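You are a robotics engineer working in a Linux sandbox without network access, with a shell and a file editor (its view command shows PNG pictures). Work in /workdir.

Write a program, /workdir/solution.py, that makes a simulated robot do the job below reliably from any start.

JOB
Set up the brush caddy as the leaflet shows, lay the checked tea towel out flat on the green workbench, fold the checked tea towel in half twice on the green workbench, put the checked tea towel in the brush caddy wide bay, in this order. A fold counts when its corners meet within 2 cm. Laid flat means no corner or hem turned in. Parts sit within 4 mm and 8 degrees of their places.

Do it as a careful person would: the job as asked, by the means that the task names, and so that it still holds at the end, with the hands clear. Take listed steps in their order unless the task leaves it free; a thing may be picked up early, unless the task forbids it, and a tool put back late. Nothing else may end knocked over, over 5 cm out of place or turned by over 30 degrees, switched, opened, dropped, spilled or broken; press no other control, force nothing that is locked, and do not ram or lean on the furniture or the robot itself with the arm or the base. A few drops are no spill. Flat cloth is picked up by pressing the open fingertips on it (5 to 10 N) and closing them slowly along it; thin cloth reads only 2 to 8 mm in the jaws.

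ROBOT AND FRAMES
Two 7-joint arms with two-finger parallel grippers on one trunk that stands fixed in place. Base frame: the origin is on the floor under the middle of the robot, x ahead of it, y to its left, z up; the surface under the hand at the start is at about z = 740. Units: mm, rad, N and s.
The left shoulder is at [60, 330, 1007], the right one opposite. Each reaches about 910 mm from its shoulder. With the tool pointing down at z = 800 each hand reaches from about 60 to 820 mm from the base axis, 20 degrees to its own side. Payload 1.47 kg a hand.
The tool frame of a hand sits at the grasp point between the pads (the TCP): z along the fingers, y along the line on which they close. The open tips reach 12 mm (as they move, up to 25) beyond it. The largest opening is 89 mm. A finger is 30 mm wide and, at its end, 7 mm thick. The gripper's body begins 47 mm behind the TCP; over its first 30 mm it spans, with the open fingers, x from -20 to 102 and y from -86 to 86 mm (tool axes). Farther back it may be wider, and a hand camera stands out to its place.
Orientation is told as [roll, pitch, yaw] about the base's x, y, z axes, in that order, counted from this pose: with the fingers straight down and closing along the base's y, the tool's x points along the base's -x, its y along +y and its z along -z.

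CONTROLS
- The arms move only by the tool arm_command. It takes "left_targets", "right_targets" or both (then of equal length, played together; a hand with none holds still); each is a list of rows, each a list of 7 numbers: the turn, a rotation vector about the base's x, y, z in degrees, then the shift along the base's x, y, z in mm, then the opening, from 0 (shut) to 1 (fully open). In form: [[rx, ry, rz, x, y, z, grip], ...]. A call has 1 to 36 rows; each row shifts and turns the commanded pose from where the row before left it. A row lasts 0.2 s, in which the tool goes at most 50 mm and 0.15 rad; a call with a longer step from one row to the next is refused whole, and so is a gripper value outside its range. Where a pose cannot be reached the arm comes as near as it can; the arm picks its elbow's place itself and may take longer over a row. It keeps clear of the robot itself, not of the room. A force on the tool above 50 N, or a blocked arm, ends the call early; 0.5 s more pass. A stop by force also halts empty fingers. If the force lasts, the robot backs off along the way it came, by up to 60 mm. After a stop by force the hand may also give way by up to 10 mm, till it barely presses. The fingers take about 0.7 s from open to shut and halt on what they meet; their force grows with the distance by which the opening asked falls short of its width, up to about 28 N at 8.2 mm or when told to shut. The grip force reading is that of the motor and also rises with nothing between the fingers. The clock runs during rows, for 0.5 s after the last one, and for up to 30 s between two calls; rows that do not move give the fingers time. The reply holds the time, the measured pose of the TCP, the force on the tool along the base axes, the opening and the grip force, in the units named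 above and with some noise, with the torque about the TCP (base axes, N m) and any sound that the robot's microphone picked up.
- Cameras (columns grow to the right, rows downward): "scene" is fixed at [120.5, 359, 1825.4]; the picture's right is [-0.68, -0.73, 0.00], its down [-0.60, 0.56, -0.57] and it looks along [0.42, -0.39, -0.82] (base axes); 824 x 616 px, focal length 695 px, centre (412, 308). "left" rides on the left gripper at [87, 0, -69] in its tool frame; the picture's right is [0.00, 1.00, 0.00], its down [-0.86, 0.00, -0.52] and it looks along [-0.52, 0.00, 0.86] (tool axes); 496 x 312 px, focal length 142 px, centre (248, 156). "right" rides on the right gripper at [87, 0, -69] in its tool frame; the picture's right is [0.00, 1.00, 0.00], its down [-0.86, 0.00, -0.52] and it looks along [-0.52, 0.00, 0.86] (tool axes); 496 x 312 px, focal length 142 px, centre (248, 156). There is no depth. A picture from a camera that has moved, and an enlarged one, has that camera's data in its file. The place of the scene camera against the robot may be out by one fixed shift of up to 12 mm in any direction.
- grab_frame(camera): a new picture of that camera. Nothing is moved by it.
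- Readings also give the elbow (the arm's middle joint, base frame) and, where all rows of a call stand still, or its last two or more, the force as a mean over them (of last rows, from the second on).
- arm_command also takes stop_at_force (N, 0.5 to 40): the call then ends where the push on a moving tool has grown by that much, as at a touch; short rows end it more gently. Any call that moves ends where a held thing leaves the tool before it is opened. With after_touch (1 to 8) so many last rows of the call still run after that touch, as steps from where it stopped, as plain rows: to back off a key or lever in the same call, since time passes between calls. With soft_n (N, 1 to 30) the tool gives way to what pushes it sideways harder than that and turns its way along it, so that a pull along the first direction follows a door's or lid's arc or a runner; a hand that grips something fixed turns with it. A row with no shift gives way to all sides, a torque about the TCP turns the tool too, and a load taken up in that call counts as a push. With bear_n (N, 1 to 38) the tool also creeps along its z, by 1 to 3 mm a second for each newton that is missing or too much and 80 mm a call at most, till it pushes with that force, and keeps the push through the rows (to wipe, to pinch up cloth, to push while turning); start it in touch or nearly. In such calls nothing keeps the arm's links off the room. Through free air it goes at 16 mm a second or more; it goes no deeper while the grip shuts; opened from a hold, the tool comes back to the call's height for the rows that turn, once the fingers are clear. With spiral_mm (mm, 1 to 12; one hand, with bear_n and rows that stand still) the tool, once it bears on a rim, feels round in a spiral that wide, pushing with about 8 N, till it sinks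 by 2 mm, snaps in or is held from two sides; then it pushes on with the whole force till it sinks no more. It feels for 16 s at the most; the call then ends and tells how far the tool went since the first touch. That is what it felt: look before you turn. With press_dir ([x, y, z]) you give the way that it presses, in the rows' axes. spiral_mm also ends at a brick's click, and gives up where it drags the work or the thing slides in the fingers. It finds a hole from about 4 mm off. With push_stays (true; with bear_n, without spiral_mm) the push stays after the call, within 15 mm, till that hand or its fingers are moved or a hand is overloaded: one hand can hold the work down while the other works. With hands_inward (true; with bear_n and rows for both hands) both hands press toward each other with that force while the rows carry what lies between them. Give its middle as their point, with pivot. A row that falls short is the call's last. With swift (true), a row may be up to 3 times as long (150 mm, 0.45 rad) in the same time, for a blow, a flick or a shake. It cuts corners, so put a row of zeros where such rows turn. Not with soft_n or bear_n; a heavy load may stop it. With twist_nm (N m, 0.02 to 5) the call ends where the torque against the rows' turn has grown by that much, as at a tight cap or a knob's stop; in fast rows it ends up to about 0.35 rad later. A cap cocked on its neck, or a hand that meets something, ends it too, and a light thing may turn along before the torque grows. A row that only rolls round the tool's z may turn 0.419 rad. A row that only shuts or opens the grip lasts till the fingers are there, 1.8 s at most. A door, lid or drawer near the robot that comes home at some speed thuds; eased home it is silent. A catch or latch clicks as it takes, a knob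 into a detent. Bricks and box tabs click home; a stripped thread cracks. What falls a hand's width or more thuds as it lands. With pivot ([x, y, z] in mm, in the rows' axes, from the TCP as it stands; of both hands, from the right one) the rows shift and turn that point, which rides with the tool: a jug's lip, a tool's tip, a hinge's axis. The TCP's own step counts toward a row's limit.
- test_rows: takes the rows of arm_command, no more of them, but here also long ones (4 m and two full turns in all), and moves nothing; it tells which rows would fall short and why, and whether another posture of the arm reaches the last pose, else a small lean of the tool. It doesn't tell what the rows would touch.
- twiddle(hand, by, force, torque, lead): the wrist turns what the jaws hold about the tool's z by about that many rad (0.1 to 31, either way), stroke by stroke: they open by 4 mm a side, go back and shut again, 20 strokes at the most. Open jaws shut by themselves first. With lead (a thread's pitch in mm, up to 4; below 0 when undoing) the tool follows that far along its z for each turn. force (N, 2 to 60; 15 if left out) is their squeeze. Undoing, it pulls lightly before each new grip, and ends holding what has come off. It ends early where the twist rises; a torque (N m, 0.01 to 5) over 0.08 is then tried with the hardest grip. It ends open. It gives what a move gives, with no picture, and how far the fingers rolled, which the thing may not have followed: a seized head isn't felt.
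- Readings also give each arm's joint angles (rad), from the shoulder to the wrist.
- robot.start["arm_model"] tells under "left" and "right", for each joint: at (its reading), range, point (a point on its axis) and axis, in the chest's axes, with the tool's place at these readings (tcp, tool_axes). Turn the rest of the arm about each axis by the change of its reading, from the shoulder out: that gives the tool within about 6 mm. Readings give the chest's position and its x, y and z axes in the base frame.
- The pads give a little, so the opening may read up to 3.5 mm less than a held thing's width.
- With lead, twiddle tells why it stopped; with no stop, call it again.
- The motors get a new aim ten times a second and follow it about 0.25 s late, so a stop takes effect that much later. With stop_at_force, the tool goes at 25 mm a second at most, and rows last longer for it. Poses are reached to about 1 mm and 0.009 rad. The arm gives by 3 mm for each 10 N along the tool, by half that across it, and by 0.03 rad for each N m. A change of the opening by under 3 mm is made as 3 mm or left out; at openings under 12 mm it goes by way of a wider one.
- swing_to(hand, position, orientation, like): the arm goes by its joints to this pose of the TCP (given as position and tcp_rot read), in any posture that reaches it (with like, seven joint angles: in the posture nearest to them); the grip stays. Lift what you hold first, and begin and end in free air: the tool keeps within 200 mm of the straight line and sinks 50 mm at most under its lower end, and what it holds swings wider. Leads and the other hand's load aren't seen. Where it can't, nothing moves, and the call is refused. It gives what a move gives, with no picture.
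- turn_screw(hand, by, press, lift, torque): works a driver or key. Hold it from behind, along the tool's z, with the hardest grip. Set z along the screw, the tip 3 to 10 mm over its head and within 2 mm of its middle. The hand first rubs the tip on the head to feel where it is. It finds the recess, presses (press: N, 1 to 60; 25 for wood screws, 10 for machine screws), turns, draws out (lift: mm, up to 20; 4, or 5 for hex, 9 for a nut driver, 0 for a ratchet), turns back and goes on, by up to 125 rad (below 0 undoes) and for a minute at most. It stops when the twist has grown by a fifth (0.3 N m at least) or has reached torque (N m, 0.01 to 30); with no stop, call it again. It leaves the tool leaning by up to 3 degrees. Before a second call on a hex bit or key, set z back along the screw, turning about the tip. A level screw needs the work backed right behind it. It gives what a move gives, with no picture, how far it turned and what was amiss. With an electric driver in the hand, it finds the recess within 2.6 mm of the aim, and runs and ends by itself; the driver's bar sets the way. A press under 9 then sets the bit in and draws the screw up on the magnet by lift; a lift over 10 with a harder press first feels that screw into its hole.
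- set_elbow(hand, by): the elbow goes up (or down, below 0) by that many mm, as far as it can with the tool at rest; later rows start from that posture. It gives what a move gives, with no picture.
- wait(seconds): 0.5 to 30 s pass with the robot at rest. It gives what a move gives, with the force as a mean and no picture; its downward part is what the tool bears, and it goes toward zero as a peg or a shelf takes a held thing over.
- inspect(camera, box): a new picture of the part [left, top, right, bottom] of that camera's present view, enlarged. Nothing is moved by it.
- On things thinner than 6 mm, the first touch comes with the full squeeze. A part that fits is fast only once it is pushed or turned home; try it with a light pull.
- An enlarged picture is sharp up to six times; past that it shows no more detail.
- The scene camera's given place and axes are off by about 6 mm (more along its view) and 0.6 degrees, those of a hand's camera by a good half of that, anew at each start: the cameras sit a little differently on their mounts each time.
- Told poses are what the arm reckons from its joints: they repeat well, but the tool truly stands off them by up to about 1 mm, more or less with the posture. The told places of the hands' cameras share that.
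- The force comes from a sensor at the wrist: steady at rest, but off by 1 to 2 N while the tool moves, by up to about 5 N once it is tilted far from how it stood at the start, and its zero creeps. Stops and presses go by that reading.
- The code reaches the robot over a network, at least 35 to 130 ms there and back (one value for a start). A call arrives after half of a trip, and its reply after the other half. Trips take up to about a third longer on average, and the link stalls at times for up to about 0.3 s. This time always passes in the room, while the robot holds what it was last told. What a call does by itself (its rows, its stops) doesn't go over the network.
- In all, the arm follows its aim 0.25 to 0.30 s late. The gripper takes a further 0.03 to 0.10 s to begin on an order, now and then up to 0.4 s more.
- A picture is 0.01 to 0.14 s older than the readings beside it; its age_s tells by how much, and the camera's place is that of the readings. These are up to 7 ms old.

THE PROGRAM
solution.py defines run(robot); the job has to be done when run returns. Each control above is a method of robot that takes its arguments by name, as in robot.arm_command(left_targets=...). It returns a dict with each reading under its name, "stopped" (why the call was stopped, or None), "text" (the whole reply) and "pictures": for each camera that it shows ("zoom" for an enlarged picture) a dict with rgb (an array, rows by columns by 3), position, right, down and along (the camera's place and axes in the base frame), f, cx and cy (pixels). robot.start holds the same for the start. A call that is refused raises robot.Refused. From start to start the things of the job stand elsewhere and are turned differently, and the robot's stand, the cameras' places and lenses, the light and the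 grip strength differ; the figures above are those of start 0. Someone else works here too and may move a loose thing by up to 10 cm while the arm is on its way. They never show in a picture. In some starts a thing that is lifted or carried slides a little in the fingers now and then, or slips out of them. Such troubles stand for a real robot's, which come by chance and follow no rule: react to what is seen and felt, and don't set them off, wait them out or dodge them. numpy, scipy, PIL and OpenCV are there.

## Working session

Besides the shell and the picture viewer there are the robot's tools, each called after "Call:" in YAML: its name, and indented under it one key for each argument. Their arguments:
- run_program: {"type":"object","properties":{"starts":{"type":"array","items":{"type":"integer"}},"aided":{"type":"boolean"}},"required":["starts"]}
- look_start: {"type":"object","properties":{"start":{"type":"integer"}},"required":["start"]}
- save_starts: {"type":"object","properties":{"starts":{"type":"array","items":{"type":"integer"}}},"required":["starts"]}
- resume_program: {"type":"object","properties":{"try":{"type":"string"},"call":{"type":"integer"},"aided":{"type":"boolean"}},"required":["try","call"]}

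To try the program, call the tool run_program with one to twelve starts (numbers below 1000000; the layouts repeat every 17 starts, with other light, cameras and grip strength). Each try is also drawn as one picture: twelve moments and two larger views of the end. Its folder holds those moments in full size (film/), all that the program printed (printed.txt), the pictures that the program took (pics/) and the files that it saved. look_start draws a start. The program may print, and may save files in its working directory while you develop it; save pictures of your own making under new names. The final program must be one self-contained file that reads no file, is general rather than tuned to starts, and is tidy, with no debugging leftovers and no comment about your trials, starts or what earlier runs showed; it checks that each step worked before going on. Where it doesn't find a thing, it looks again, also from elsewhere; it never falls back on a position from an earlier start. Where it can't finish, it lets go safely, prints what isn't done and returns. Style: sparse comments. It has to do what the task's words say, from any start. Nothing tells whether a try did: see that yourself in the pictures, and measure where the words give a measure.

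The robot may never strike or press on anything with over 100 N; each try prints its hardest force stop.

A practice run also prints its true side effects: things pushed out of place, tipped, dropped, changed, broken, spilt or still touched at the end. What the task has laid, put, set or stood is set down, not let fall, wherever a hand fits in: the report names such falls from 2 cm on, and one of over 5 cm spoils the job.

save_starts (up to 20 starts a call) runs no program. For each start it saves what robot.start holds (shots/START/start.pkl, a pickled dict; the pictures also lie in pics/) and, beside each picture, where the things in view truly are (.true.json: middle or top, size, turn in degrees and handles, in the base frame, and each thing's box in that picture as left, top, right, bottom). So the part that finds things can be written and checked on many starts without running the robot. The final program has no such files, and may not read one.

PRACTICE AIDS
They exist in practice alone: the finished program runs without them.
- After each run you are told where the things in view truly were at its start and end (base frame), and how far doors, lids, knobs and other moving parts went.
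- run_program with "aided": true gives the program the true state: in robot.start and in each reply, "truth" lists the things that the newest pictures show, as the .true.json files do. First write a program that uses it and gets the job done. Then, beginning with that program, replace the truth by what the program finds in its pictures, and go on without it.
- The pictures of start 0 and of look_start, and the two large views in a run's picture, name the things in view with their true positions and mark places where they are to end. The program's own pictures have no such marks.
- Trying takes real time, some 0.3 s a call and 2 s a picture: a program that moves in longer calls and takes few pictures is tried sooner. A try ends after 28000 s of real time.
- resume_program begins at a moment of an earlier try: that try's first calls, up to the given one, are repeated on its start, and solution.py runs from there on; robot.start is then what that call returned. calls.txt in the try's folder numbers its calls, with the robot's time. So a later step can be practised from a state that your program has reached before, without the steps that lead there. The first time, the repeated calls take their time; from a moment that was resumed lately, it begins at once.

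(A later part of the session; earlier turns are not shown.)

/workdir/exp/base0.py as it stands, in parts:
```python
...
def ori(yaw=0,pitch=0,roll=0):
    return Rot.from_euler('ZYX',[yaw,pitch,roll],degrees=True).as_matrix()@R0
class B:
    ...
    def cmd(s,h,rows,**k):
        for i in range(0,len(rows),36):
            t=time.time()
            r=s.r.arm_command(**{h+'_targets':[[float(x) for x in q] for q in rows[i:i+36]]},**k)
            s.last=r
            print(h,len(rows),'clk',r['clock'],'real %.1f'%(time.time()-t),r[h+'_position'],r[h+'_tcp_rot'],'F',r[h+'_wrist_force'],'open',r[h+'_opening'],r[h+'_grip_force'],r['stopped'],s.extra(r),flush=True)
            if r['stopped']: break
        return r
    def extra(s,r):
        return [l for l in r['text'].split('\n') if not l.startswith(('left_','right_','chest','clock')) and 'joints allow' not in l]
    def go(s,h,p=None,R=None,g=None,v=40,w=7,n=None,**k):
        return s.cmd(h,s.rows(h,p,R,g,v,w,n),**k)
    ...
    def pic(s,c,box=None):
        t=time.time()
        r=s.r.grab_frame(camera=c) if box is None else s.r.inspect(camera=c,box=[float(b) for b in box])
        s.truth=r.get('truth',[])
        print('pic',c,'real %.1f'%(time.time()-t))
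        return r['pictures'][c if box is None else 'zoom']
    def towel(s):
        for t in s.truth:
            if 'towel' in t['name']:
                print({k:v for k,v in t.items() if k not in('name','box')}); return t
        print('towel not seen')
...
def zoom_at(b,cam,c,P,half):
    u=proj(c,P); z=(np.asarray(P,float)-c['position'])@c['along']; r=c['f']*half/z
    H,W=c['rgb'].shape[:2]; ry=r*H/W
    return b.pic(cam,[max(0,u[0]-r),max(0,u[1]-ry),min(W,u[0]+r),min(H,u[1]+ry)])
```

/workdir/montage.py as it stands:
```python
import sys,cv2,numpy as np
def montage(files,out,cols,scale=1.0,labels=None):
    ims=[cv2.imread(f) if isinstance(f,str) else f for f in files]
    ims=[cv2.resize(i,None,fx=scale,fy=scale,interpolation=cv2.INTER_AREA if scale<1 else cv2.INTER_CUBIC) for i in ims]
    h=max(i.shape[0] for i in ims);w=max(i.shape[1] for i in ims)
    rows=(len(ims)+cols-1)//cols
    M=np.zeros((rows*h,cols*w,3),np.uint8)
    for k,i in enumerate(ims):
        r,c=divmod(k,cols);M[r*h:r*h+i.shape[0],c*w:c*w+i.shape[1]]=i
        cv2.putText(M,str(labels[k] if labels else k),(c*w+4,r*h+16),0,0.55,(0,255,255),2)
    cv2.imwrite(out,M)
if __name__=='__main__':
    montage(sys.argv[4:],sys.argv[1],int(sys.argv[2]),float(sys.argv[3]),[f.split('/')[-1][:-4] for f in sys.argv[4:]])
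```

Call:
run_program:
  starts: [9]
  aided: true

```text
start 9: the program ran to its end; ended at 17 s after 19 calls; force stops 0; side effects: tea towel is still touched; picture: runs/003_start9/film.png
truly, at the start (base frame, mm): brush caddy middle [355.0, -79.0, 760.0], turned -90.0 degrees; caddy handle middle [583.0, -126.0, 791.0], turned -91.0 degrees; red tube middle [497.0, 2.0, 783.0], turned -91.0 degrees; red stencil brush middle [550.0, -49.0, 811.0], turned -91.0 degrees; paste stick middle [544.0, -93.0, 787.0], turned -36.0 degrees; yellow tube middle [659.0, 51.0, 754.0], turned 97.0 degrees; yellow stencil brush middle [552.0, 51.0, 811.0], turned -91.0 degrees; paste stick middle [516.0, -152.0, 787.0], turned -177.0 degrees; blue tube middle [498.0, 52.0, 783.0], turned -91.0 degrees; blue stencil brush middle [551.0, 1.0, 811.0], turned -91.0 degrees; paste stick middle [513.0, -305.0, 781.0], turned 42.0 degrees; checked tea towel middle [446.0, -494.0, 761.0], its own corners [[427.0, -380.0, 741.0], [399.0, -489.0, 741.0], [426.0, -610.0, 741.0], [469.0, -442.0, 744.0]], 21% lying open; green workbench top [598.0, -348.0, 740.0], turned -90.0 degrees; brush caddy wide bay top [354.0, -24.0, 748.0], turned -90.0 degrees; brush board middle [536.0, -74.0, 758.0], turned -91.0 degrees; small yellow t-shirt middle [469.0, 387.0, 772.0], its own corners (two of the hem, then the upper outer ends) [[378.0, 357.0, 746.0], [465.0, 349.0, 742.0], [543.0, 316.0, 743.0], [437.0, 482.0, 741.0]], the middle of its top edge [558.0, 433.0, 747.0], 23% lying open
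truly, at the end (base frame, mm): brush caddy middle [355.0, -79.0, 760.0], turned -90.0 degrees; caddy handle middle [583.0, -126.0, 791.0], turned -91.0 degrees; red tube middle [497.0, 2.0, 783.0], turned -91.0 degrees; red stencil brush middle [550.0, -49.0, 811.0], turned -91.0 degrees; paste stick middle [544.0, -93.0, 787.0], turned -36.0 degrees; yellow tube middle [659.0, 51.0, 754.0], turned 97.0 degrees; yellow stencil brush middle [552.0, 51.0, 811.0], turned -91.0 degrees; paste stick middle [516.0, -152.0, 787.0], turned -177.0 degrees; blue tube middle [498.0, 52.0, 783.0], turned -91.0 degrees; blue stencil brush middle [551.0, 1.0, 811.0], turned -91.0 degrees; paste stick middle [513.0, -305.0, 781.0], turned 42.0 degrees; checked tea towel middle [444.0, -493.0, 1156.0], its own corners [[406.0, -420.0, 1121.0], [450.0, -467.0, 1085.0], [430.0, -568.0, 1070.0], [470.0, -426.0, 1171.0]], 13% lying open; green workbench top [598.0, -348.0, 740.0], turned -90.0 degrees; brush caddy wide bay top [354.0, -24.0, 748.0], turned -90.0 degrees; small yellow t-shirt middle [469.0, 387.0, 772.0], its own corners (two of the hem, then the upper outer ends) [[378.0, 357.0, 746.0], [465.0, 349.0, 742.0], [543.0, 316.0, 743.0], [437.0, 482.0, 741.0]], the middle of its top edge [558.0, 433.0, 747.0], 23% lying open
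 open 88.8 0.0 None ['head pan, tilt: [-0.152, 1.016]']
right 9 clk 3.6 real 1.7 [420.1, -199.5, 999.9] [-0.005, 0.0, -1.047] F [-0.2, -0.5, 0.2] open 88.8 0.1 None ['head pan, tilt: [-0.152, 1.016]']
pic scene real 0.9
{'centre': [446.0, -494.0, 761.0], 'corners': [[391.0, -424.0, 741.0], [426.0, -610.0, 741.0], [510.0, -520.0, 778.0], [427.0, -380.0, 741.0]], 'top_z': 797.0, 'own_corners': [[427.0, -380.0, 741.0], [399.0, -489.0, 741.0], [426.0, -610.0, 741.0], [469.0, -442.0, 744.0]], 'lies_open': 0.21}
pic scene real 0.8
pic scene real 0.7
pic scene real 0.7
right 8 clk 6.3 real 1.9 [445.6, -494.4, 999.7] [0.007, 0.0, -1.573] F [0.0, 0.4, -0.1] open 88.8 0.0 None ['head pan, tilt: [-0.152, 1.016]']
pic right real 0.5
pic right real 0.4
right 5 clk 8.1 real 2.9 [446.1, -493.7, 800.1] [0.005, 0.0, -1.572] F [0.2, -0.1, 0.2] open 52.8 0.1 None ['head pan, tilt: [-0.152, 1.016]']
right 2 clk 10.4 real 7.8 [446.9, -494.7, 770.7] [0.009, -0.002, -1.572] F [0.0, -0.1, 2.7] open 53.3 0.1 stopped in row 2 (right hand): the force on the tool changed by as much as was asked; the commanded pose now lies on the row's line, as far along as the tool got ['head pan, tilt: [-0.152, 1.016]', "stopped in row 2 (right hand): the force on the tool changed by as much as was asked; the commanded pose now lies on the row's line, as far along as the tool got"]
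pic right real 1.1
right 4 clk 13.0 real 12.8 [448.8, -495.0, 775.1] [0.01, 0.002, -1.574] F [0.3, -0.4, 12.1] open 7.2 24.3 None ['head pan, tilt: [-0.152, 1.016]']
pic right real 0.7
right 9 clk 15.5 real 14.9 [442.9, -493.3, 1094.8] [0.01, 0.002, -1.574] F [0.3, 0.2, -0.2] open 6.0 20.8 None ['head pan, tilt: [-0.152, 1.016]']
pic scene real 1.4
{'centre': [440.0, -491.0, 1052.0], 'corners': [[382.0, -447.0, 1036.0], [432.0, -573.0, 1007.0], [472.0, -545.0, 1042.0], [467.0, -426.0, 1066.0]], 'top_z': 1105.0, 'own_corners': [[403.0, -418.0, 1016.0], [447.0, -470.0, 986.0], [418.0, -559.0, 969.0], [467.0, -426.0, 1066.0]], 'lies_open': 0.13}
pic right real 0.7
right 3 clk 16.8 real 5.7 [446.4, -494.1, 1200.5] [0.01, 0.003, -1.574] F [0.0, -0.3, -0.4] open 6.0 20.6 None ['head pan, tilt: [-0.152, 1.016]']
pic scene real 1.1
{'centre': [444.0, -493.0, 1156.0], 'corners': [[385.0, -449.0, 1140.0], [433.0, -573.0, 1097.0], [475.0, -547.0, 1147.0], [470.0, -426.0, 1170.0]], 'top_z': 1210.0, 'own_corners': [[406.0, -420.0, 1120.0], [450.0, -467.0, 1084.0], [429.0, -566.0, 1069.0], [470.0, -426.0, 1170.0]], 'lies_open': 0.13}
```

```bash
cd /workdir; d=$(ls -d runs/* | tail -1); cat $d/printed.txt | cut -c1-420; ls $d/pics | grep png
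```

```text
left 3 clk 1.2 real 1.1 [349.9, 249.7, 1100.0] [0.0, -0.005, 0.0] F [0.0, 0.0, -0.2] open 88.8 0.0 None ['head pan, tilt: [-0.152, 1.016]']
right 9 clk 3.6 real 1.7 [420.1, -199.5, 999.9] [-0.005, 0.0, -1.047] F [-0.2, -0.5, 0.2] open 88.8 0.1 None ['head pan, tilt: [-0.152, 1.016]']
pic scene real 0.9
{'centre': [446.0, -494.0, 761.0], 'corners': [[391.0, -424.0, 741.0], [426.0, -610.0, 741.0], [510.0, -520.0, 778.0], [427.0, -380.0, 741.0]], 'top_z': 797.0, 'own_corners': [[427.0, -380.0, 741.0], [399.0, -489.0, 741.0], [426.0, -610.0, 741.0], [469.0, -442.0, 744.0]], 'lies_open': 0.21}
pic scene real 0.8
pic scene real 0.7
pic scene real 0.7
right 8 clk 6.3 real 1.9 [445.6, -494.4, 999.7] [0.007, 0.0, -1.573] F [0.0, 0.4, -0.1] open 88.8 0.0 None ['head pan, tilt: [-0.152, 1.016]']
pic right real 0.5
pic right real 0.4
right 5 clk 8.1 real 2.9 [446.1, -493.7, 800.1] [0.005, 0.0, -1.572] F [0.2, -0.1, 0.2] open 52.8 0.1 None ['head pan, tilt: [-0.152, 1.016]']
right 2 clk 10.4 real 7.8 [446.9, -494.7, 770.7] [0.009, -0.002, -1.572] F [0.0, -0.1, 2.7] open 53.3 0.1 stopped in row 2 (right hand): the force on the tool changed by as much as was asked; the commanded pose now lies on the row's line, as far along as the tool got ['head pan, tilt: [-0.152, 1.016]', "stopped in row 2 (right hand): the force on the tool changed by as much as was asked; the commanded pose now lies o
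pic right real 1.1
right 4 clk 13.0 real 12.8 [448.8, -495.0, 775.1] [0.01, 0.002, -1.574] F [0.3, -0.4, 12.1] open 7.2 24.3 None ['head pan, tilt: [-0.152, 1.016]']
pic right real 0.7
right 9 clk 15.5 real 14.9 [442.9, -493.3, 1094.8] [0.01, 0.002, -1.574] F [0.3, 0.2, -0.2] open 6.0 20.8 None ['head pan, tilt: [-0.152, 1.016]']
pic scene real 1.4
{'centre': [440.0, -491.0, 1052.0], 'corners': [[382.0, -447.0, 1036.0], [432.0, -573.0, 1007.0], [472.0, -545.0, 1042.0], [467.0, -426.0, 1066.0]], 'top_z': 1105.0, 'own_corners': [[403.0, -418.0, 1016.0], [447.0, -470.0, 986.0], [418.0, -559.0, 969.0], [467.0, -426.0, 1066.0]], 'lies_open': 0.13}
pic right real 0.7
right 3 clk 16.8 real 5.7 [446.4, -494.1, 1200.5] [0.01, 0.003, -1.574] F [0.0, -0.3, -0.4] open 6.0 20.6 None ['head pan, tilt: [-0.152, 1.016]']
pic scene real 1.1
{'centre': [444.0, -493.0, 1156.0], 'corners': [[385.0, -449.0, 1140.0], [433.0, -573.0, 1097.0], [475.0, -547.0, 1147.0], [470.0, -426.0, 1170.0]], 'top_z': 1210.0, 'own_corners': [[406.0, -420.0, 1120.0], [450.0, -467.0, 1084.0], [429.0, -566.0, 1069.0], [470.0, -426.0, 1170.0]], 'lies_open': 0.13}
000_left.png
000_right.png
000_scene.png
003_scene.png
004_zoom.png
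005_zoom.png
006_zoom.png
008_right.png
009_zoom.png
013_right.png
015_right.png
018_scene.png
019_right.png
021_scene.png
```

```bash
cd /workdir; p=runs/003_start9/pics; python3 montage.py tmp/a.png 2 1.0 $p/004_zoom.png $p/005_zoom.png $p/006_zoom.png $p/018_scene.png;  python3 montage.py tmp/b.png 3 1.2 $p/008_right.png $p/009_zoom.png $p/013_right.png $p/015_right.png $p/019_right.png; grep -l head runs/*/printed.txt; python3 -c "
import pickle
for i in range(17):
    s=pickle.load(open(f'shots/{i}/start.pkl','rb'));p=s['pictures']
    print(i,list(p.keys()),p['scene']['position'],p['scene']['f'],p['scene']['rgb'].shape,p['left']['f'],p['right']['f'],p['right']['rgb'].shape,s['left_position'],s['right_position'],s['right_tcp_rot'],[k for k in s if 'head' in k], s['chest position'],s['arm_model']['right']['point'][0])
"
```

```text
runs/003_start9/printed.txt
0 ['scene', 'right', 'left'] [ 120.5  359.  1825.4] 695.0 (616, 824, 3) 141.6 141.6 (312, 496, 3) [395.4, 240.3, 1062.3] [420.4, -193.5, 1008.8] [0.0, 0.0, 0.0] [] [0.0, -0.1, 1007.1] [60.0, -330.0, 0.0]
1 ['scene', 'right', 'left'] [-122.7  412.9 1584.4] 846.2 (616, 824, 3) 141.6 141.6 (312, 496, 3) [443.0, 137.2, 1000.1] [422.5, -188.5, 1086.4] [0.0, 0.0, 0.002] [] [0.0, -0.1, 1006.9] [60.0, -330.0, 0.0]
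2 ['scene', 'right', 'left'] [-146.   273.9 1698.3] 696.3 (616, 824, 3) 141.6 141.6 (312, 496, 3) [432.6, 164.5, 1042.8] [609.5, -229.7, 982.6] [0.0, -0.002, -0.002] [] [0.1, -0.2, 1007.0] [60.0, -330.0, 0.0]
3 ['scene', 'right', 'left'] [-349.9  326.  1375.8] 846.2 (616, 824, 3) 141.6 141.6 (312, 496, 3) [447.0, 119.7, 1017.5] [417.4, -199.6, 1026.6] [0.0, 0.0, 0.002] [] [-0.2, 0.1, 1006.8] [60.0, -330.0, 0.0]
4 ['scene', 'right', 'left'] [ 190.1 -335.4 2056.2] 683.8 (616, 824, 3) 141.6 141.6 (312, 496, 3) [426.5, 179.2, 1035.0] [451.0, -104.4, 981.1] [0.0, 0.0, 0.0] [] [-0.0, 0.1, 1007.1] [60.0, -330.0, 0.0]
5 ['scene', 'right', 'left'] [ 281.9  705.2 1134.9] 646.5 (616, 824, 3) 141.6 141.6 (312, 496, 3) [389.3, 35.3, 1089.8] [508.4, -307.5, 1004.0] [0.0, 0.0, -0.002] [] [-0.2, 0.1, 1007.1] [60.0, -330.0, 0.0]
6 ['scene', 'right', 'left'] [ -25.    -8.2 1475.9] 342.1 (616, 824, 3) 141.6 141.6 (312, 496, 3) [421.7, 191.0, 1011.6] [418.9, -197.1, 1016.2] [0.0, 0.0, 0.002] ['head pan, tilt'] [0.1, -0.0, 1007.0] [60.0, -330.0, 0.0]
7 ['scene', 'right', 'left'] [-136.1  300.8 2167. ] 792.7 (616, 824, 3) 141.6 141.6 (312, 496, 3) [406.6, 220.8, 1048.9] [377.6, -103.9, 1083.1] [0.0, 0.0, 0.0] [] [0.1, 0.1, 1007.1] [60.0, -330.0, 0.0]
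8 ['scene', 'right', 'left'] [  40.   288.4 1820.3] 730.1 (616, 824, 3) 141.6 141.6 (312, 496, 3) [425.6, 182.0, 1061.5] [371.4, -122.4, 1072.8] [0.0, -0.002, 0.002] [] [-0.1, -0.1, 1006.9] [60.0, -330.0, 0.0]
9 ['scene', 'right', 'left'] [ -24.8  -11.8 1476.5] 398.1 (616, 824, 3) 141.6 141.6 (312, 496, 3) [431.1, 167.7, 1075.1] [412.9, -208.6, 1018.0] [0.0, 0.0, 0.002] ['head pan, tilt'] [-0.1, -0.0, 1006.8] [60.0, -330.0, 0.0]
10 ['scene', 'right', 'left'] [ -24.6  -12.4 1476.8] 362.4 (616, 824, 3) 141.6 141.6 (312, 496, 3) [455.1, 83.4, 988.7] [437.5, -259.3, 1000.9] [0.0, 0.0, 0.0] ['head pan, tilt'] [0.1, -0.1, 1007.1] [60.0, -330.0, 0.0]
11 ['scene', 'right', 'left'] [-323.4  352.3 1348.4] 846.2 (616, 824, 3) 141.6 141.6 (312, 496, 3) [491.8, 208.3, 990.2] [440.5, -142.5, 986.8] [0.0, 0.0, 0.002] [] [-0.0, 0.1, 1006.9] [60.0, -330.0, 0.0]
12 ['scene', 'right', 'left'] [-142.3  762.1 1896.8] 846.2 (616, 824, 3) 141.6 141.6 (312, 496, 3) [468.1, 334.2, 987.6] [378.6, -98.4, 1062.5] [0.0, 0.0, 0.0] [] [0.1, 0.1, 1007.0] [60.0, -330.0, 0.0]
13 ['scene', 'right', 'left'] [ 124.3  286.6 1813.3] 725.8 (616, 824, 3) 141.6 141.6 (312, 496, 3) [418.1, 198.1, 1067.7] [426.7, -179.7, 1023.6] [0.0, 0.0, 0.002] [] [-0.0, 0.0, 1006.9] [60.0, -330.0, 0.0]
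14 ['scene', 'right', 'left'] [ 431.   556.9 1630.7] 622.5 (616, 824, 3) 141.6 141.6 (312, 496, 3) [481.5, 91.3, 1037.6] [407.6, -218.6, 1060.0] [0.0, 0.002, 0.0] [] [0.0, -0.1, 1006.9] [60.0, -330.0, 0.0]
15 ['scene', 'right', 'left'] [  19.6  377.  2165.1] 708.7 (616, 824, 3) 141.6 141.6 (312, 496, 3) [439.0, 146.0, 1008.9] [550.3, -303.0, 1020.2] [0.0, -0.002, -0.002] [] [0.1, 0.0, 1006.9] [60.0, -330.0, 0.0]
16 ['scene', 'right', 'left'] [-246.5  271.4 1591.9] 706.5 (616, 824, 3) 141.6 141.6 (312, 496, 3) [416.4, 203.3, 1066.2] [407.0, -218.4, 1078.4] [0.005, 0.0, 0.002] [] [0.0, 0.0, 1007.2] [60.0, -330.0, 0.0]
```

View /workdir/tmp/a.png

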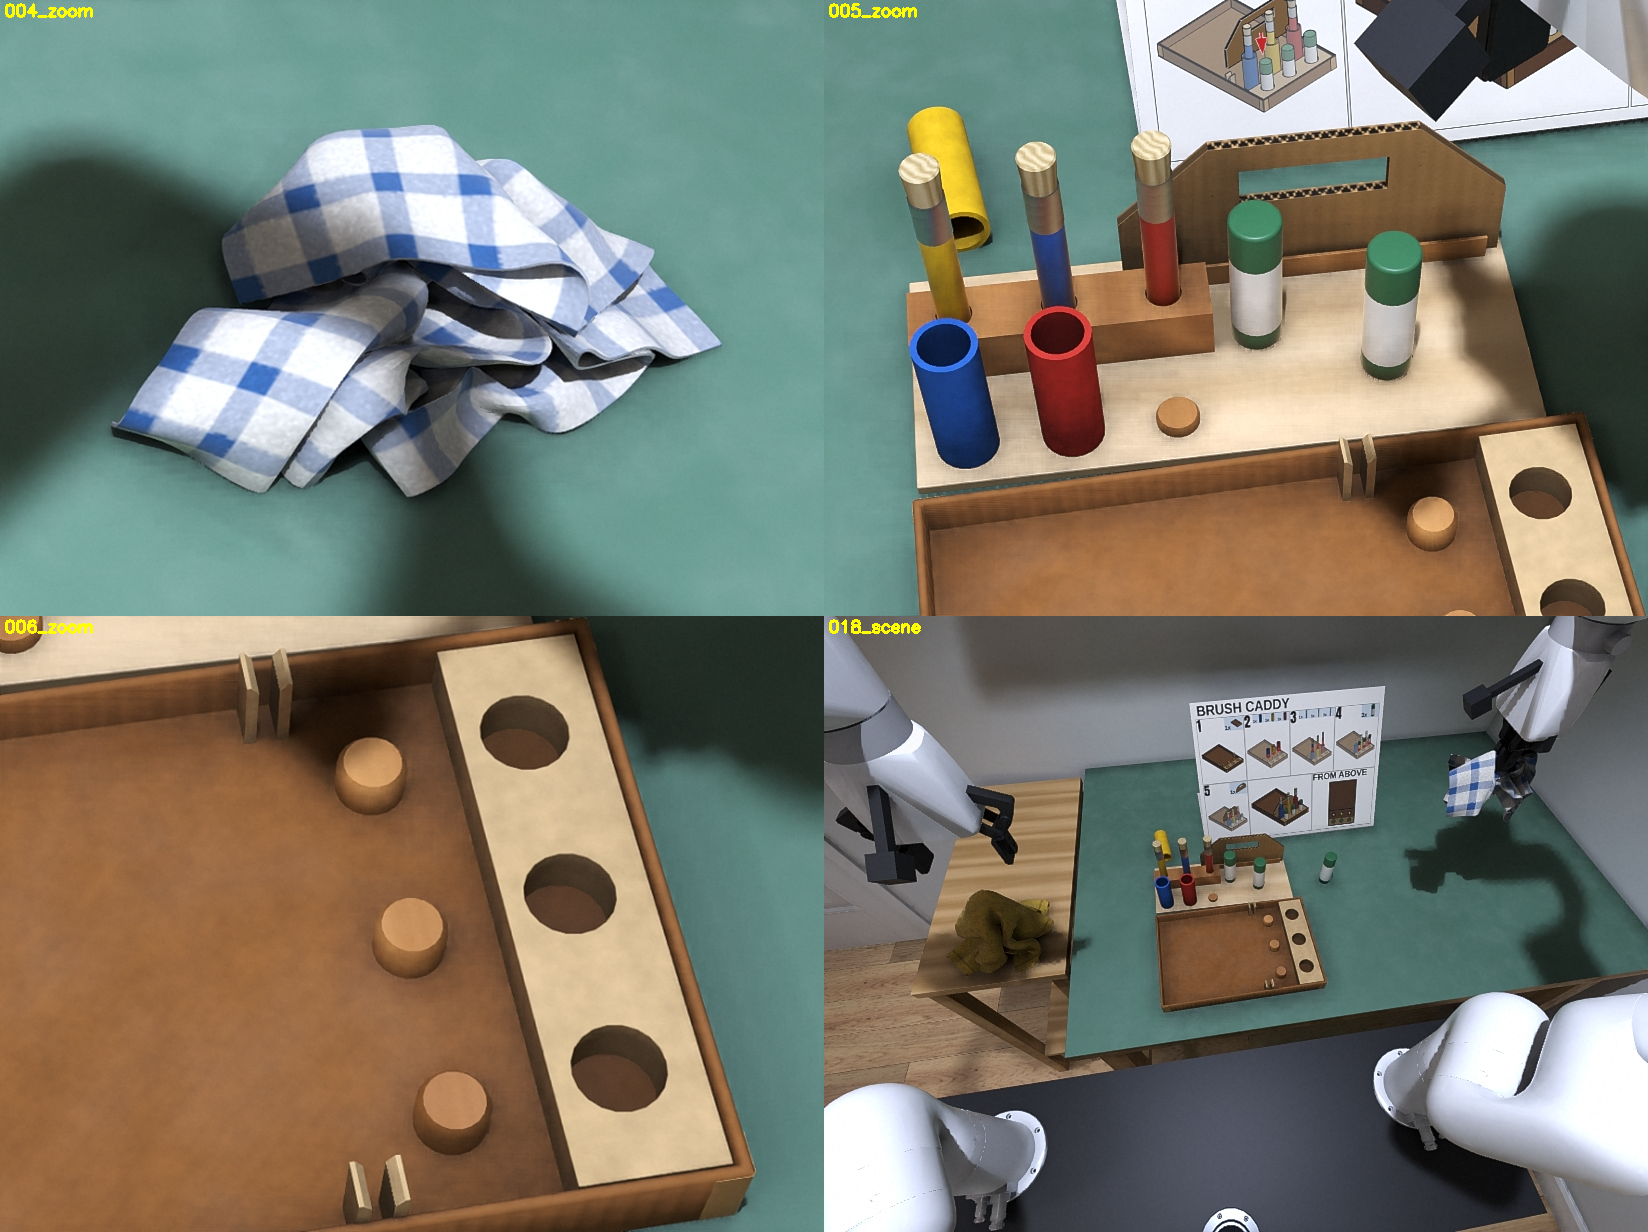

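View /workdir/tmp/b.png

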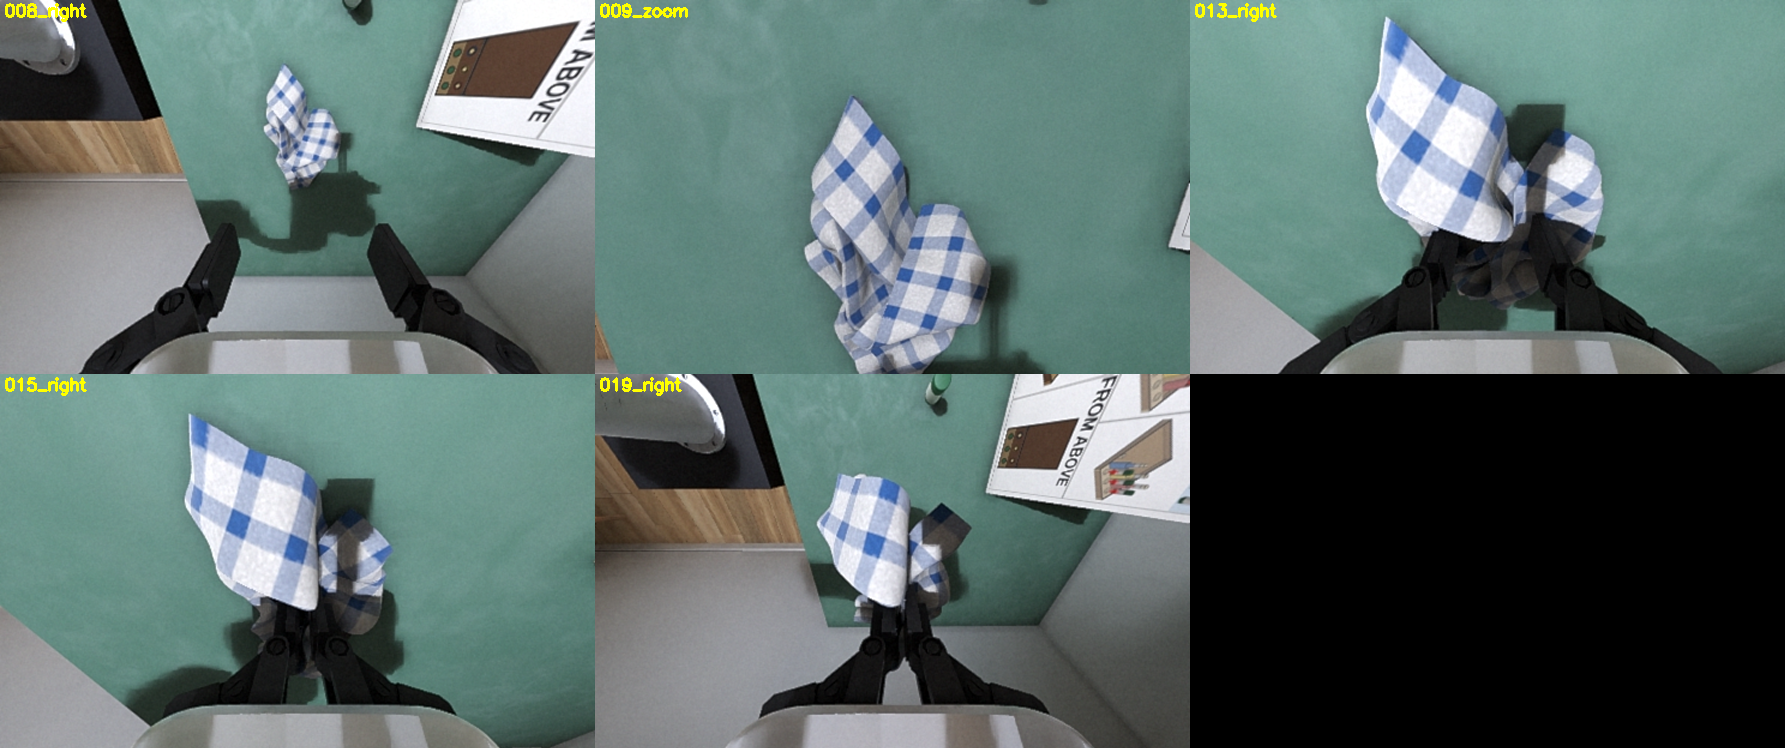

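```bash
cd /workdir; sed -i "s/'chest','clock'))/'chest','clock','head','stopped'))/" exp/base0.py; cat > exp/e2.py <<'E'
def run(robot):
    b=B(robot)
    b.go('left',[350,250,1100])
    b.go('right',[420,-300,1000],ori(-60))
    c=b.pic('scene'); T=b.towel()
    C=np.array(T['own_corners']); ctr=np.array(T['centre'])
    k=np.argmax(np.linalg.norm(C[:,:2]-ctr[:2],axis=1)+0.3*C[:,1]-3*(C[:,2]-741))
    d=ctr[:2]-C[k,:2]; d/=np.linalg.norm(d)
    p=C[k,:2]+d*22
    yaw=np.degrees(np.arctan2(d[1],d[0])); yaw=(yaw+40)%180-220
    print(k,p,yaw)
    b.go('right',[p[0],p[1],900],ori(yaw),g=0.45)
    b.go('right',[p[0],p[1],775])
    b.pic('right')
    b.go('right',[p[0],p[1],750],stop_at_force=3)
    b.cmd('right',[[0,0,0,0,0,0,0.45]]*3+[[0,0,0,0,0,0,g] for g in np.linspace(0.4,0,8)]+[[0,0,0,0,0,0,0]]*2,bear_n=7); b.g['right']=0
    b.pic('right')
    b.go('right',[p[0],p[1],850])
    b.pic('right')
    b.go('right',[450,-450,1000])
    c=b.pic('scene'); b.towel()
    b.go('right',[450,-450,1250])
    c=b.pic('scene'); b.towel()
    robot.wait(seconds=2)
    c=b.pic('scene'); b.towel()
    zoom_at(b,'scene',c,[450,-450,1050],350)
    b.pic('right')
E
cat exp/base0.py exp/e2.py > solution.py
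```

```text
(no output)
```

Call:
run_program:
  starts: [9,6,11]
  aided: true

```text
start 9: the program ran to its end; ended at 21 s after 19 calls; force stops 0; side effects: tea towel is still touched; picture: runs/004_start9/film.png
truly, at the start (base frame, mm): brush caddy middle [355.0, -79.0, 760.0], turned -90.0 degrees; caddy handle middle [583.0, -126.0, 791.0], turned -91.0 degrees; red tube middle [497.0, 2.0, 783.0], turned -91.0 degrees; red stencil brush middle [550.0, -49.0, 811.0], turned -91.0 degrees; paste stick middle [544.0, -93.0, 787.0], turned -36.0 degrees; yellow tube middle [659.0, 51.0, 754.0], turned 97.0 degrees; yellow stencil brush middle [552.0, 51.0, 811.0], turned -91.0 degrees; paste stick middle [516.0, -152.0, 787.0], turned -177.0 degrees; blue tube middle [498.0, 52.0, 783.0], turned -91.0 degrees; blue stencil brush middle [551.0, 1.0, 811.0], turned -91.0 degrees; paste stick middle [513.0, -305.0, 781.0], turned 42.0 degrees; checked tea towel middle [446.0, -494.0, 761.0], its own corners [[427.0, -380.0, 741.0], [399.0, -489.0, 741.0], [426.0, -610.0, 741.0], [469.0, -442.0, 744.0]], 21% lying open; green workbench top [598.0, -348.0, 740.0], turned -90.0 degrees; brush caddy wide bay top [354.0, -24.0, 748.0], turned -90.0 degrees; brush board middle [536.0, -74.0, 758.0], turned -91.0 degrees; small yellow t-shirt middle [469.0, 387.0, 772.0], its own corners (two of the hem, then the upper outer ends) [[378.0, 357.0, 746.0], [465.0, 349.0, 742.0], [543.0, 316.0, 743.0], [437.0, 482.0, 741.0]], the middle of its top edge [558.0, 433.0, 747.0], 23% lying open
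truly, at the end (base frame, mm): brush caddy middle [355.0, -79.0, 760.0], turned -90.0 degrees; caddy handle middle [583.0, -126.0, 791.0], turned -91.0 degrees; red tube middle [497.0, 2.0, 783.0], turned -91.0 degrees; red stencil brush middle [550.0, -49.0, 811.0], turned -91.0 degrees; paste stick middle [544.0, -93.0, 787.0], turned -36.0 degrees; yellow tube middle [659.0, 51.0, 754.0], turned 97.0 degrees; yellow stencil brush middle [552.0, 51.0, 811.0], turned -91.0 degrees; paste stick middle [516.0, -152.0, 787.0], turned -177.0 degrees; blue tube middle [498.0, 52.0, 783.0], turned -91.0 degrees; blue stencil brush middle [551.0, 1.0, 811.0], turned -91.0 degrees; paste stick middle [513.0, -305.0, 781.0], turned 42.0 degrees; checked tea towel middle [450.0, -481.0, 1070.0], its own corners [[443.0, -417.0, 1219.0], [468.0, -530.0, 982.0], [421.0, -500.0, 878.0], [441.0, -429.0, 1023.0]], 10% lying open; green workbench top [598.0, -348.0, 740.0], turned -90.0 degrees; brush caddy wide bay top [354.0, -24.0, 748.0], turned -90.0 degrees; small yellow t-shirt middle [469.0, 387.0, 772.0], its own corners (two of the hem, then the upper outer ends) [[378.0, 357.0, 746.0], [465.0, 349.0, 742.0], [543.0, 316.0, 743.0], [437.0, 482.0, 741.0]], the middle of its top edge [558.0, 433.0, 747.0], 23% lying open
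0.1, 0.1, -0.1] open 88.8 0.0 None []
right 9 clk 3.6 real 1.7 [419.7, -299.8, 1000.2] [-0.001, -0.004, -1.051] F [-0.2, 0.0, -0.1] open 88.8 0.1 None []
pic scene real 0.9
{'centre': [446.0, -494.0, 761.0], 'corners': [[391.0, -424.0, 741.0], [426.0, -610.0, 741.0], [510.0, -520.0, 778.0], [427.0, -380.0, 741.0]], 'top_z': 797.0, 'own_corners': [[427.0, -380.0, 741.0], [399.0, -489.0, 741.0], [426.0, -610.0, 741.0], [469.0, -442.0, 744.0]], 'lies_open': 0.21}
0 [ 430.61677772 -401.70066632] -80.53767779197437
right 4 clk 5.1 real 1.3 [430.2, -402.4, 899.8] [0.002, 0.002, -1.405] F [0.3, 0.1, 0.2] open 40.1 0.0 None []
right 4 clk 7.0 real 3.3 [431.4, -401.9, 774.9] [0.0, 0.005, -1.402] F [0.2, -0.2, 0.6] open 40.1 0.0 None []
pic right real 0.6
right 1 clk 8.5 real 4.2 [431.9, -402.1, 767.2] [0.0, 0.003, -1.402] F [0.4, -0.1, 1.8] open 40.1 0.1 stopped in row 1 (right hand): the force on the tool changed by as much as was asked; the commanded pose now lies on the row's line, as far along as the tool got []
right 13 clk 13.1 real 14.0 [431.4, -402.1, 767.3] [-0.003, 0.002, -1.405] F [-1.7, 0.4, 6.9] open 2.4 27.7 None []
pic right real 0.9
right 3 clk 14.5 real 5.1 [430.0, -401.8, 848.2] [0.003, 0.007, -1.405] F [0.1, -0.1, -0.3] open 2.4 28.2 None []
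pic right real 0.6
right 5 clk 16.1 real 6.6 [450.2, -449.6, 1000.5] [0.001, 0.005, -1.401] F [0.4, 0.2, -0.5] open 2.4 28.0 None []
pic scene real 1.0
{'centre': [455.0, -495.0, 833.0], 'corners': [[367.0, -505.0, 741.0], [439.0, -607.0, 741.0], [546.0, -532.0, 745.0], [453.0, -416.0, 777.0]], 'top_z': 1001.0, 'own_corners': [[443.0, -416.0, 970.0], [437.0, -452.0, 741.0], [439.0, -607.0, 741.0], [453.0, -416.0, 777.0]], 'lies_open': 0.22}
right 7 clk 18.4 real 6.4 [450.2, -450.0, 1249.4] [0.002, 0.007, -1.402] F [-0.4, 0.7, 0.1] open 2.4 28.3 None []
pic scene real 1.0
{'centre': [450.0, -481.0, 1070.0], 'corners': [[383.0, -456.0, 938.0], [470.0, -546.0, 955.0], [504.0, -489.0, 995.0], [443.0, -417.0, 1219.0]], 'top_z': 1250.0, 'own_corners': [[443.0, -417.0, 1219.0], [478.0, -524.0, 982.0], [430.0, -498.0, 879.0], [433.0, -437.0, 1024.0]], 'lies_open': 0.11}
pic scene real 1.0
{'centre': [450.0, -480.0, 1070.0], 'corners': [[397.0, -445.0, 929.0], [442.0, -546.0, 945.0], [485.0, -534.0, 978.0], [443.0, -417.0, 1219.0]], 'top_z': 1250.0, 'own_corners': [[443.0, -417.0, 1219.0], [466.0, -529.0, 982.0], [421.0, -497.0, 878.0], [441.0, -429.0, 1024.0]], 'lies_open': 0.1}
pic scene real 1.2
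pic right real 0.7

start 6: the program ran to its end; ended at 22 s after 19 calls; force stops 0; side effects: tea towel is still touched; picture: runs/004_start6/film.png
truly, at the start (base frame, mm): brush caddy middle [344.0, -123.0, 760.0], turned -94.0 degrees; caddy handle middle [595.0, -183.0, 791.0], turned -87.0 degrees; red tube middle [500.0, -61.0, 783.0], turned -87.0 degrees; red stencil brush middle [557.0, -108.0, 811.0], turned -87.0 degrees; paste stick middle [505.0, -157.0, 787.0], turned -67.0 degrees; yellow tube middle [503.0, -111.0, 783.0], turned -87.0 degrees; yellow stencil brush middle [551.0, -8.0, 811.0], turned -87.0 degrees; paste stick middle [588.0, -4.0, 787.0], turned 82.0 degrees; blue tube middle [497.0, -11.0, 783.0], turned -87.0 degrees; blue stencil brush middle [554.0, -58.0, 811.0], turned -87.0 degrees; paste stick middle [496.0, -329.0, 781.0], turned -145.0 degrees; checked tea towel middle [468.0, -423.0, 764.0], its own corners [[427.0, -321.0, 741.0], [417.0, -426.0, 741.0], [457.0, -519.0, 741.0], [458.0, -352.0, 766.0]], 18% lying open; green workbench top [598.0, -348.0, 740.0], turned -90.0 degrees; brush caddy wide bay top [347.0, -68.0, 748.0], turned -94.0 degrees; brush board middle [544.0, -133.0, 758.0], turned -87.0 degrees; small yellow t-shirt middle [469.0, 387.0, 772.0], its own corners (two of the hem, then the upper outer ends) [[378.0, 357.0, 746.0], [465.0, 349.0, 742.0], [543.0, 316.0, 743.0], [437.0, 482.0, 741.0]], the middle of its top edge [558.0, 433.0, 747.0], 23% lying open
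truly, at the end (base frame, mm): brush caddy middle [344.0, -123.0, 760.0], turned -94.0 degrees; caddy handle middle [595.0, -183.0, 791.0], turned -87.0 degrees; red tube middle [500.0, -61.0, 783.0], turned -87.0 degrees; red stencil brush middle [557.0, -108.0, 811.0], turned -87.0 degrees; paste stick middle [505.0, -157.0, 787.0], turned -67.0 degrees; yellow tube middle [503.0, -111.0, 783.0], turned -87.0 degrees; yellow stencil brush middle [551.0, -8.0, 811.0], turned -87.0 degrees; paste stick middle [588.0, -4.0, 787.0], turned 82.0 degrees; blue tube middle [497.0, -11.0, 783.0], turned -87.0 degrees; blue stencil brush middle [554.0, -58.0, 811.0], turned -87.0 degrees; paste stick middle [531.0, -330.0, 753.0], turned -91.0 degrees; checked tea towel middle [469.0, -479.0, 1088.0], its own corners [[445.0, -439.0, 1203.0], [528.0, -477.0, 1073.0], [451.0, -501.0, 885.0], [535.0, -465.0, 1017.0]], 9% lying open; green workbench top [598.0, -348.0, 740.0], turned -90.0 degrees; brush caddy wide bay top [347.0, -68.0, 748.0], turned -94.0 degrees; small yellow t-shirt middle [469.0, 387.0, 772.0], its own corners (two of the hem, then the upper outer ends) [[378.0, 357.0, 746.0], [465.0, 349.0, 742.0], [543.0, 316.0, 743.0], [437.0, 482.0, 741.0]], the middle of its top edge [558.0, 433.0, 747.0], 23% lying open
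1] open 88.7 0.0 None []
right 9 clk 3.9 real 2.3 [419.6, -300.1, 999.5] [0.003, 0.003, -1.045] F [-0.1, 0.0, 0.2] open 88.7 0.1 None []
pic scene real 1.0
{'centre': [468.0, -423.0, 764.0], 'corners': [[397.0, -350.0, 752.0], [457.0, -519.0, 741.0], [497.0, -504.0, 741.0], [489.0, -354.0, 747.0]], 'top_z': 809.0, 'own_corners': [[427.0, -321.0, 741.0], [417.0, -426.0, 741.0], [457.0, -519.0, 741.0], [458.0, -352.0, 766.0]], 'lies_open': 0.18}
0 [ 435.20508738 -341.4126564 ] -68.10180719436102
right 3 clk 5.4 real 1.1 [434.9, -341.6, 900.8] [-0.006, -0.003, -1.196] F [0.1, -0.3, -0.1] open 40.3 0.0 None []
right 4 clk 7.0 real 2.6 [435.3, -341.4, 774.7] [-0.005, -0.004, -1.192] F [0.3, -0.3, -0.5] open 40.3 0.0 None []
pic right real 0.8
right 1 clk 8.5 real 3.3 [435.4, -341.5, 766.2] [-0.007, -0.005, -1.194] F [0.0, 0.1, 1.5] open 40.3 0.2 stopped in row 1 (right hand): the force on the tool changed by as much as was asked; the commanded pose now lies on the row's line, as far along as the tool got []
right 13 clk 13.6 real 13.8 [436.4, -341.2, 766.6] [-0.005, -0.004, -1.196] F [-2.3, -0.7, 10.2] open 2.3 28.0 None []
pic right real 1.1
right 3 clk 15.0 real 5.9 [433.7, -341.2, 847.2] [-0.005, 0.0, -1.194] F [0.4, 0.0, -0.1] open 2.3 28.7 None []
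pic right real 0.7
right 5 clk 16.9 real 6.4 [451.1, -450.2, 1000.9] [-0.007, 0.0, -1.194] F [0.0, 0.4, -0.5] open 2.3 28.3 None []
pic scene real 1.3
{'centre': [486.0, -473.0, 854.0], 'corners': [[415.0, -497.0, 843.0], [528.0, -508.0, 849.0], [584.0, -465.0, 769.0], [455.0, -408.0, 771.0]], 'top_z': 1001.0, 'own_corners': [[447.0, -438.0, 954.0], [458.0, -422.0, 829.0], [454.0, -508.0, 741.0], [455.0, -408.0, 771.0]], 'lies_open': 0.13}
right 7 clk 19.1 real 6.0 [449.2, -450.4, 1249.2] [-0.005, 0.0, -1.193] F [0.2, -0.1, -0.2] open 2.3 28.0 None []
pic scene real 1.2
{'centre': [470.0, -479.0, 1089.0], 'corners': [[419.0, -466.0, 959.0], [505.0, -525.0, 929.0], [534.0, -463.0, 1017.0], [427.0, -419.0, 1017.0]], 'top_z': 1250.0, 'own_corners': [[445.0, -439.0, 1203.0], [529.0, -475.0, 1073.0], [453.0, -502.0, 885.0], [534.0, -463.0, 1017.0]], 'lies_open': 0.09}
pic scene real 1.5
{'centre': [468.0, -478.0, 1088.0], 'corners': [[419.0, -457.0, 959.0], [493.0, -529.0, 928.0], [535.0, -469.0, 1017.0], [433.0, -411.0, 1018.0]], 'top_z': 1250.0, 'own_corners': [[444.0, -439.0, 1203.0], [528.0, -479.0, 1073.0], [445.0, -497.0, 885.0], [535.0, -469.0, 1017.0]], 'lies_open': 0.09}
pic scene real 1.0
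pic right real 0.8

start 11: the program ran to its end; ended at 21 s after 19 calls; force stops 0; side effects: tea towel is still touched; picture: runs/004_start11/film.png
truly, at the start (base frame, mm): brush caddy middle [396.0, -109.0, 760.0], turned -88.0 degrees; caddy handle middle [634.0, -102.0, 791.0], turned -89.0 degrees; red tube middle [544.0, 23.0, 783.0], turned -89.0 degrees; red stencil brush middle [599.0, -26.0, 811.0], turned -89.0 degrees; paste stick middle [687.0, 77.0, 752.0], turned -89.0 degrees; yellow tube middle [598.0, -85.0, 783.0], turned -102.0 degrees; yellow stencil brush middle [598.0, 74.0, 811.0], turned -89.0 degrees; paste stick middle [565.0, -179.0, 787.0], turned 67.0 degrees; blue tube middle [638.0, 23.0, 783.0], turned 175.0 degrees; blue stencil brush middle [598.0, 24.0, 811.0], turned -89.0 degrees; paste stick middle [574.0, -300.0, 781.0], turned 4.0 degrees; checked tea towel middle [485.0, -482.0, 761.0], its own corners [[488.0, -373.0, 741.0], [442.0, -456.0, 741.0], [450.0, -579.0, 742.0], [487.0, -431.0, 774.0]], 20% lying open; green workbench top [648.0, -298.0, 740.0], turned -90.0 degrees; brush caddy wide bay top [393.0, -54.0, 748.0], turned -88.0 degrees; brush board middle [586.0, -51.0, 758.0], turned -89.0 degrees; small yellow t-shirt middle [519.0, 437.0, 772.0], its own corners (two of the hem, then the upper outer ends) [[428.0, 407.0, 746.0], [515.0, 399.0, 742.0], [593.0, 366.0, 743.0], [487.0, 532.0, 741.0]], the middle of its top edge [608.0, 483.0, 747.0], 23% lying open
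truly, at the end (base frame, mm): brush caddy middle [396.0, -109.0, 760.0], turned -88.0 degrees; caddy handle middle [634.0, -102.0, 791.0], turned -89.0 degrees; red tube middle [544.0, 23.0, 783.0], turned -89.0 degrees; red stencil brush middle [599.0, -26.0, 811.0], turned -89.0 degrees; paste stick middle [687.0, 77.0, 752.0], turned -89.0 degrees; yellow tube middle [598.0, -85.0, 783.0], turned -102.0 degrees; yellow stencil brush middle [598.0, 74.0, 811.0], turned -89.0 degrees; paste stick middle [565.0, -179.0, 787.0], turned 67.0 degrees; blue tube middle [638.0, 23.0, 783.0], turned 175.0 degrees; blue stencil brush middle [598.0, 24.0, 811.0], turned -89.0 degrees; paste stick middle [574.0, -300.0, 781.0], turned 4.0 degrees; checked tea towel middle [443.0, -476.0, 1043.0], its own corners [[454.0, -428.0, 1220.0], [497.0, -508.0, 967.0], [427.0, -397.0, 895.0], [511.0, -515.0, 975.0]], 11% lying open; green workbench top [648.0, -298.0, 740.0], turned -90.0 degrees; brush caddy wide bay top [393.0, -54.0, 748.0], turned -88.0 degrees; small yellow t-shirt middle [519.0, 437.0, 772.0], its own corners (two of the hem, then the upper outer ends) [[428.0, 407.0, 746.0], [515.0, 399.0, 742.0], [593.0, 366.0, 743.0], [487.0, 532.0, 741.0]], the middle of its top edge [608.0, 483.0, 747.0], 23% lying open
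.4, 0.4, -0.1] open 88.8 0.1 None []
right 9 clk 4.1 real 1.8 [419.4, -300.5, 1000.2] [0.003, 0.0, -1.045] F [0.0, 0.0, -0.4] open 88.8 0.0 None []
pic scene real 0.9
{'centre': [485.0, -482.0, 761.0], 'corners': [[450.0, -579.0, 742.0], [506.0, -578.0, 741.0], [488.0, -373.0, 741.0], [448.0, -383.0, 749.0]], 'top_z': 795.0, 'own_corners': [[488.0, -373.0, 741.0], [442.0, -456.0, 741.0], [450.0, -579.0, 742.0], [487.0, -431.0, 774.0]], 'lies_open': 0.2}
0 [ 487.39472462 -394.9916721 ] -91.57655005518373
right 5 clk 5.9 real 1.2 [487.5, -395.6, 900.8] [-0.002, 0.003, -1.608] F [0.4, -0.4, 0.0] open 40.0 0.0 None []
right 4 clk 7.3 real 1.7 [487.5, -395.0, 775.1] [-0.002, 0.002, -1.604] F [0.3, 0.1, 0.3] open 40.0 0.1 None []
pic right real 0.7
right 1 clk 8.8 real 4.2 [488.1, -394.1, 766.6] [-0.002, 0.002, -1.604] F [0.0, 0.1, 1.3] open 40.3 0.3 stopped in row 1 (right hand): the force on the tool changed by as much as was asked; the commanded pose now lies on the row's line, as far along as the tool got []
right 13 clk 12.5 real 10.2 [488.2, -394.2, 767.2] [-0.002, -0.004, -1.6] F [-0.8, -0.1, 7.3] open 10.7 27.9 None []
pic right real 1.1
right 3 clk 13.9 real 4.2 [486.4, -394.6, 847.7] [-0.004, -0.002, -1.599] F [0.5, 0.1, 0.0] open 10.7 27.8 None []
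pic right real 0.7
right 5 clk 15.7 real 5.5 [450.2, -449.9, 1000.2] [-0.002, -0.002, -1.6] F [0.4, 0.1, 0.1] open 10.7 27.4 None []
pic scene real 1.2
{'centre': [460.0, -489.0, 810.0], 'corners': [[386.0, -502.0, 761.0], [469.0, -615.0, 742.0], [562.0, -433.0, 749.0], [437.0, -411.0, 758.0]], 'top_z': 983.0, 'own_corners': [[454.0, -428.0, 969.0], [455.0, -428.0, 741.0], [469.0, -615.0, 742.0], [562.0, -433.0, 749.0]], 'lies_open': 0.24}
right 7 clk 17.9 real 5.5 [450.2, -450.4, 1250.0] [-0.004, -0.002, -1.6] F [-0.1, -0.2, -0.7] open 10.7 28.1 None []
pic scene real 1.1
{'centre': [442.0, -470.0, 1043.0], 'corners': [[363.0, -467.0, 927.0], [485.0, -525.0, 969.0], [498.0, -522.0, 973.0], [446.0, -383.0, 899.0]], 'top_z': 1233.0, 'own_corners': [[454.0, -428.0, 1220.0], [488.0, -511.0, 966.0], [446.0, -383.0, 899.0], [498.0, -522.0, 973.0]], 'lies_open': 0.11}
pic scene real 1.2
{'centre': [445.0, -474.0, 1043.0], 'corners': [[373.0, -505.0, 924.0], [507.0, -508.0, 970.0], [518.0, -502.0, 975.0], [416.0, -395.0, 896.0]], 'top_z': 1233.0, 'own_corners': [[454.0, -428.0, 1220.0], [503.0, -496.0, 967.0], [416.0, -395.0, 896.0], [518.0, -502.0, 975.0]], 'lies_open': 0.11}
pic scene real 1.2
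pic right real 0.7
```

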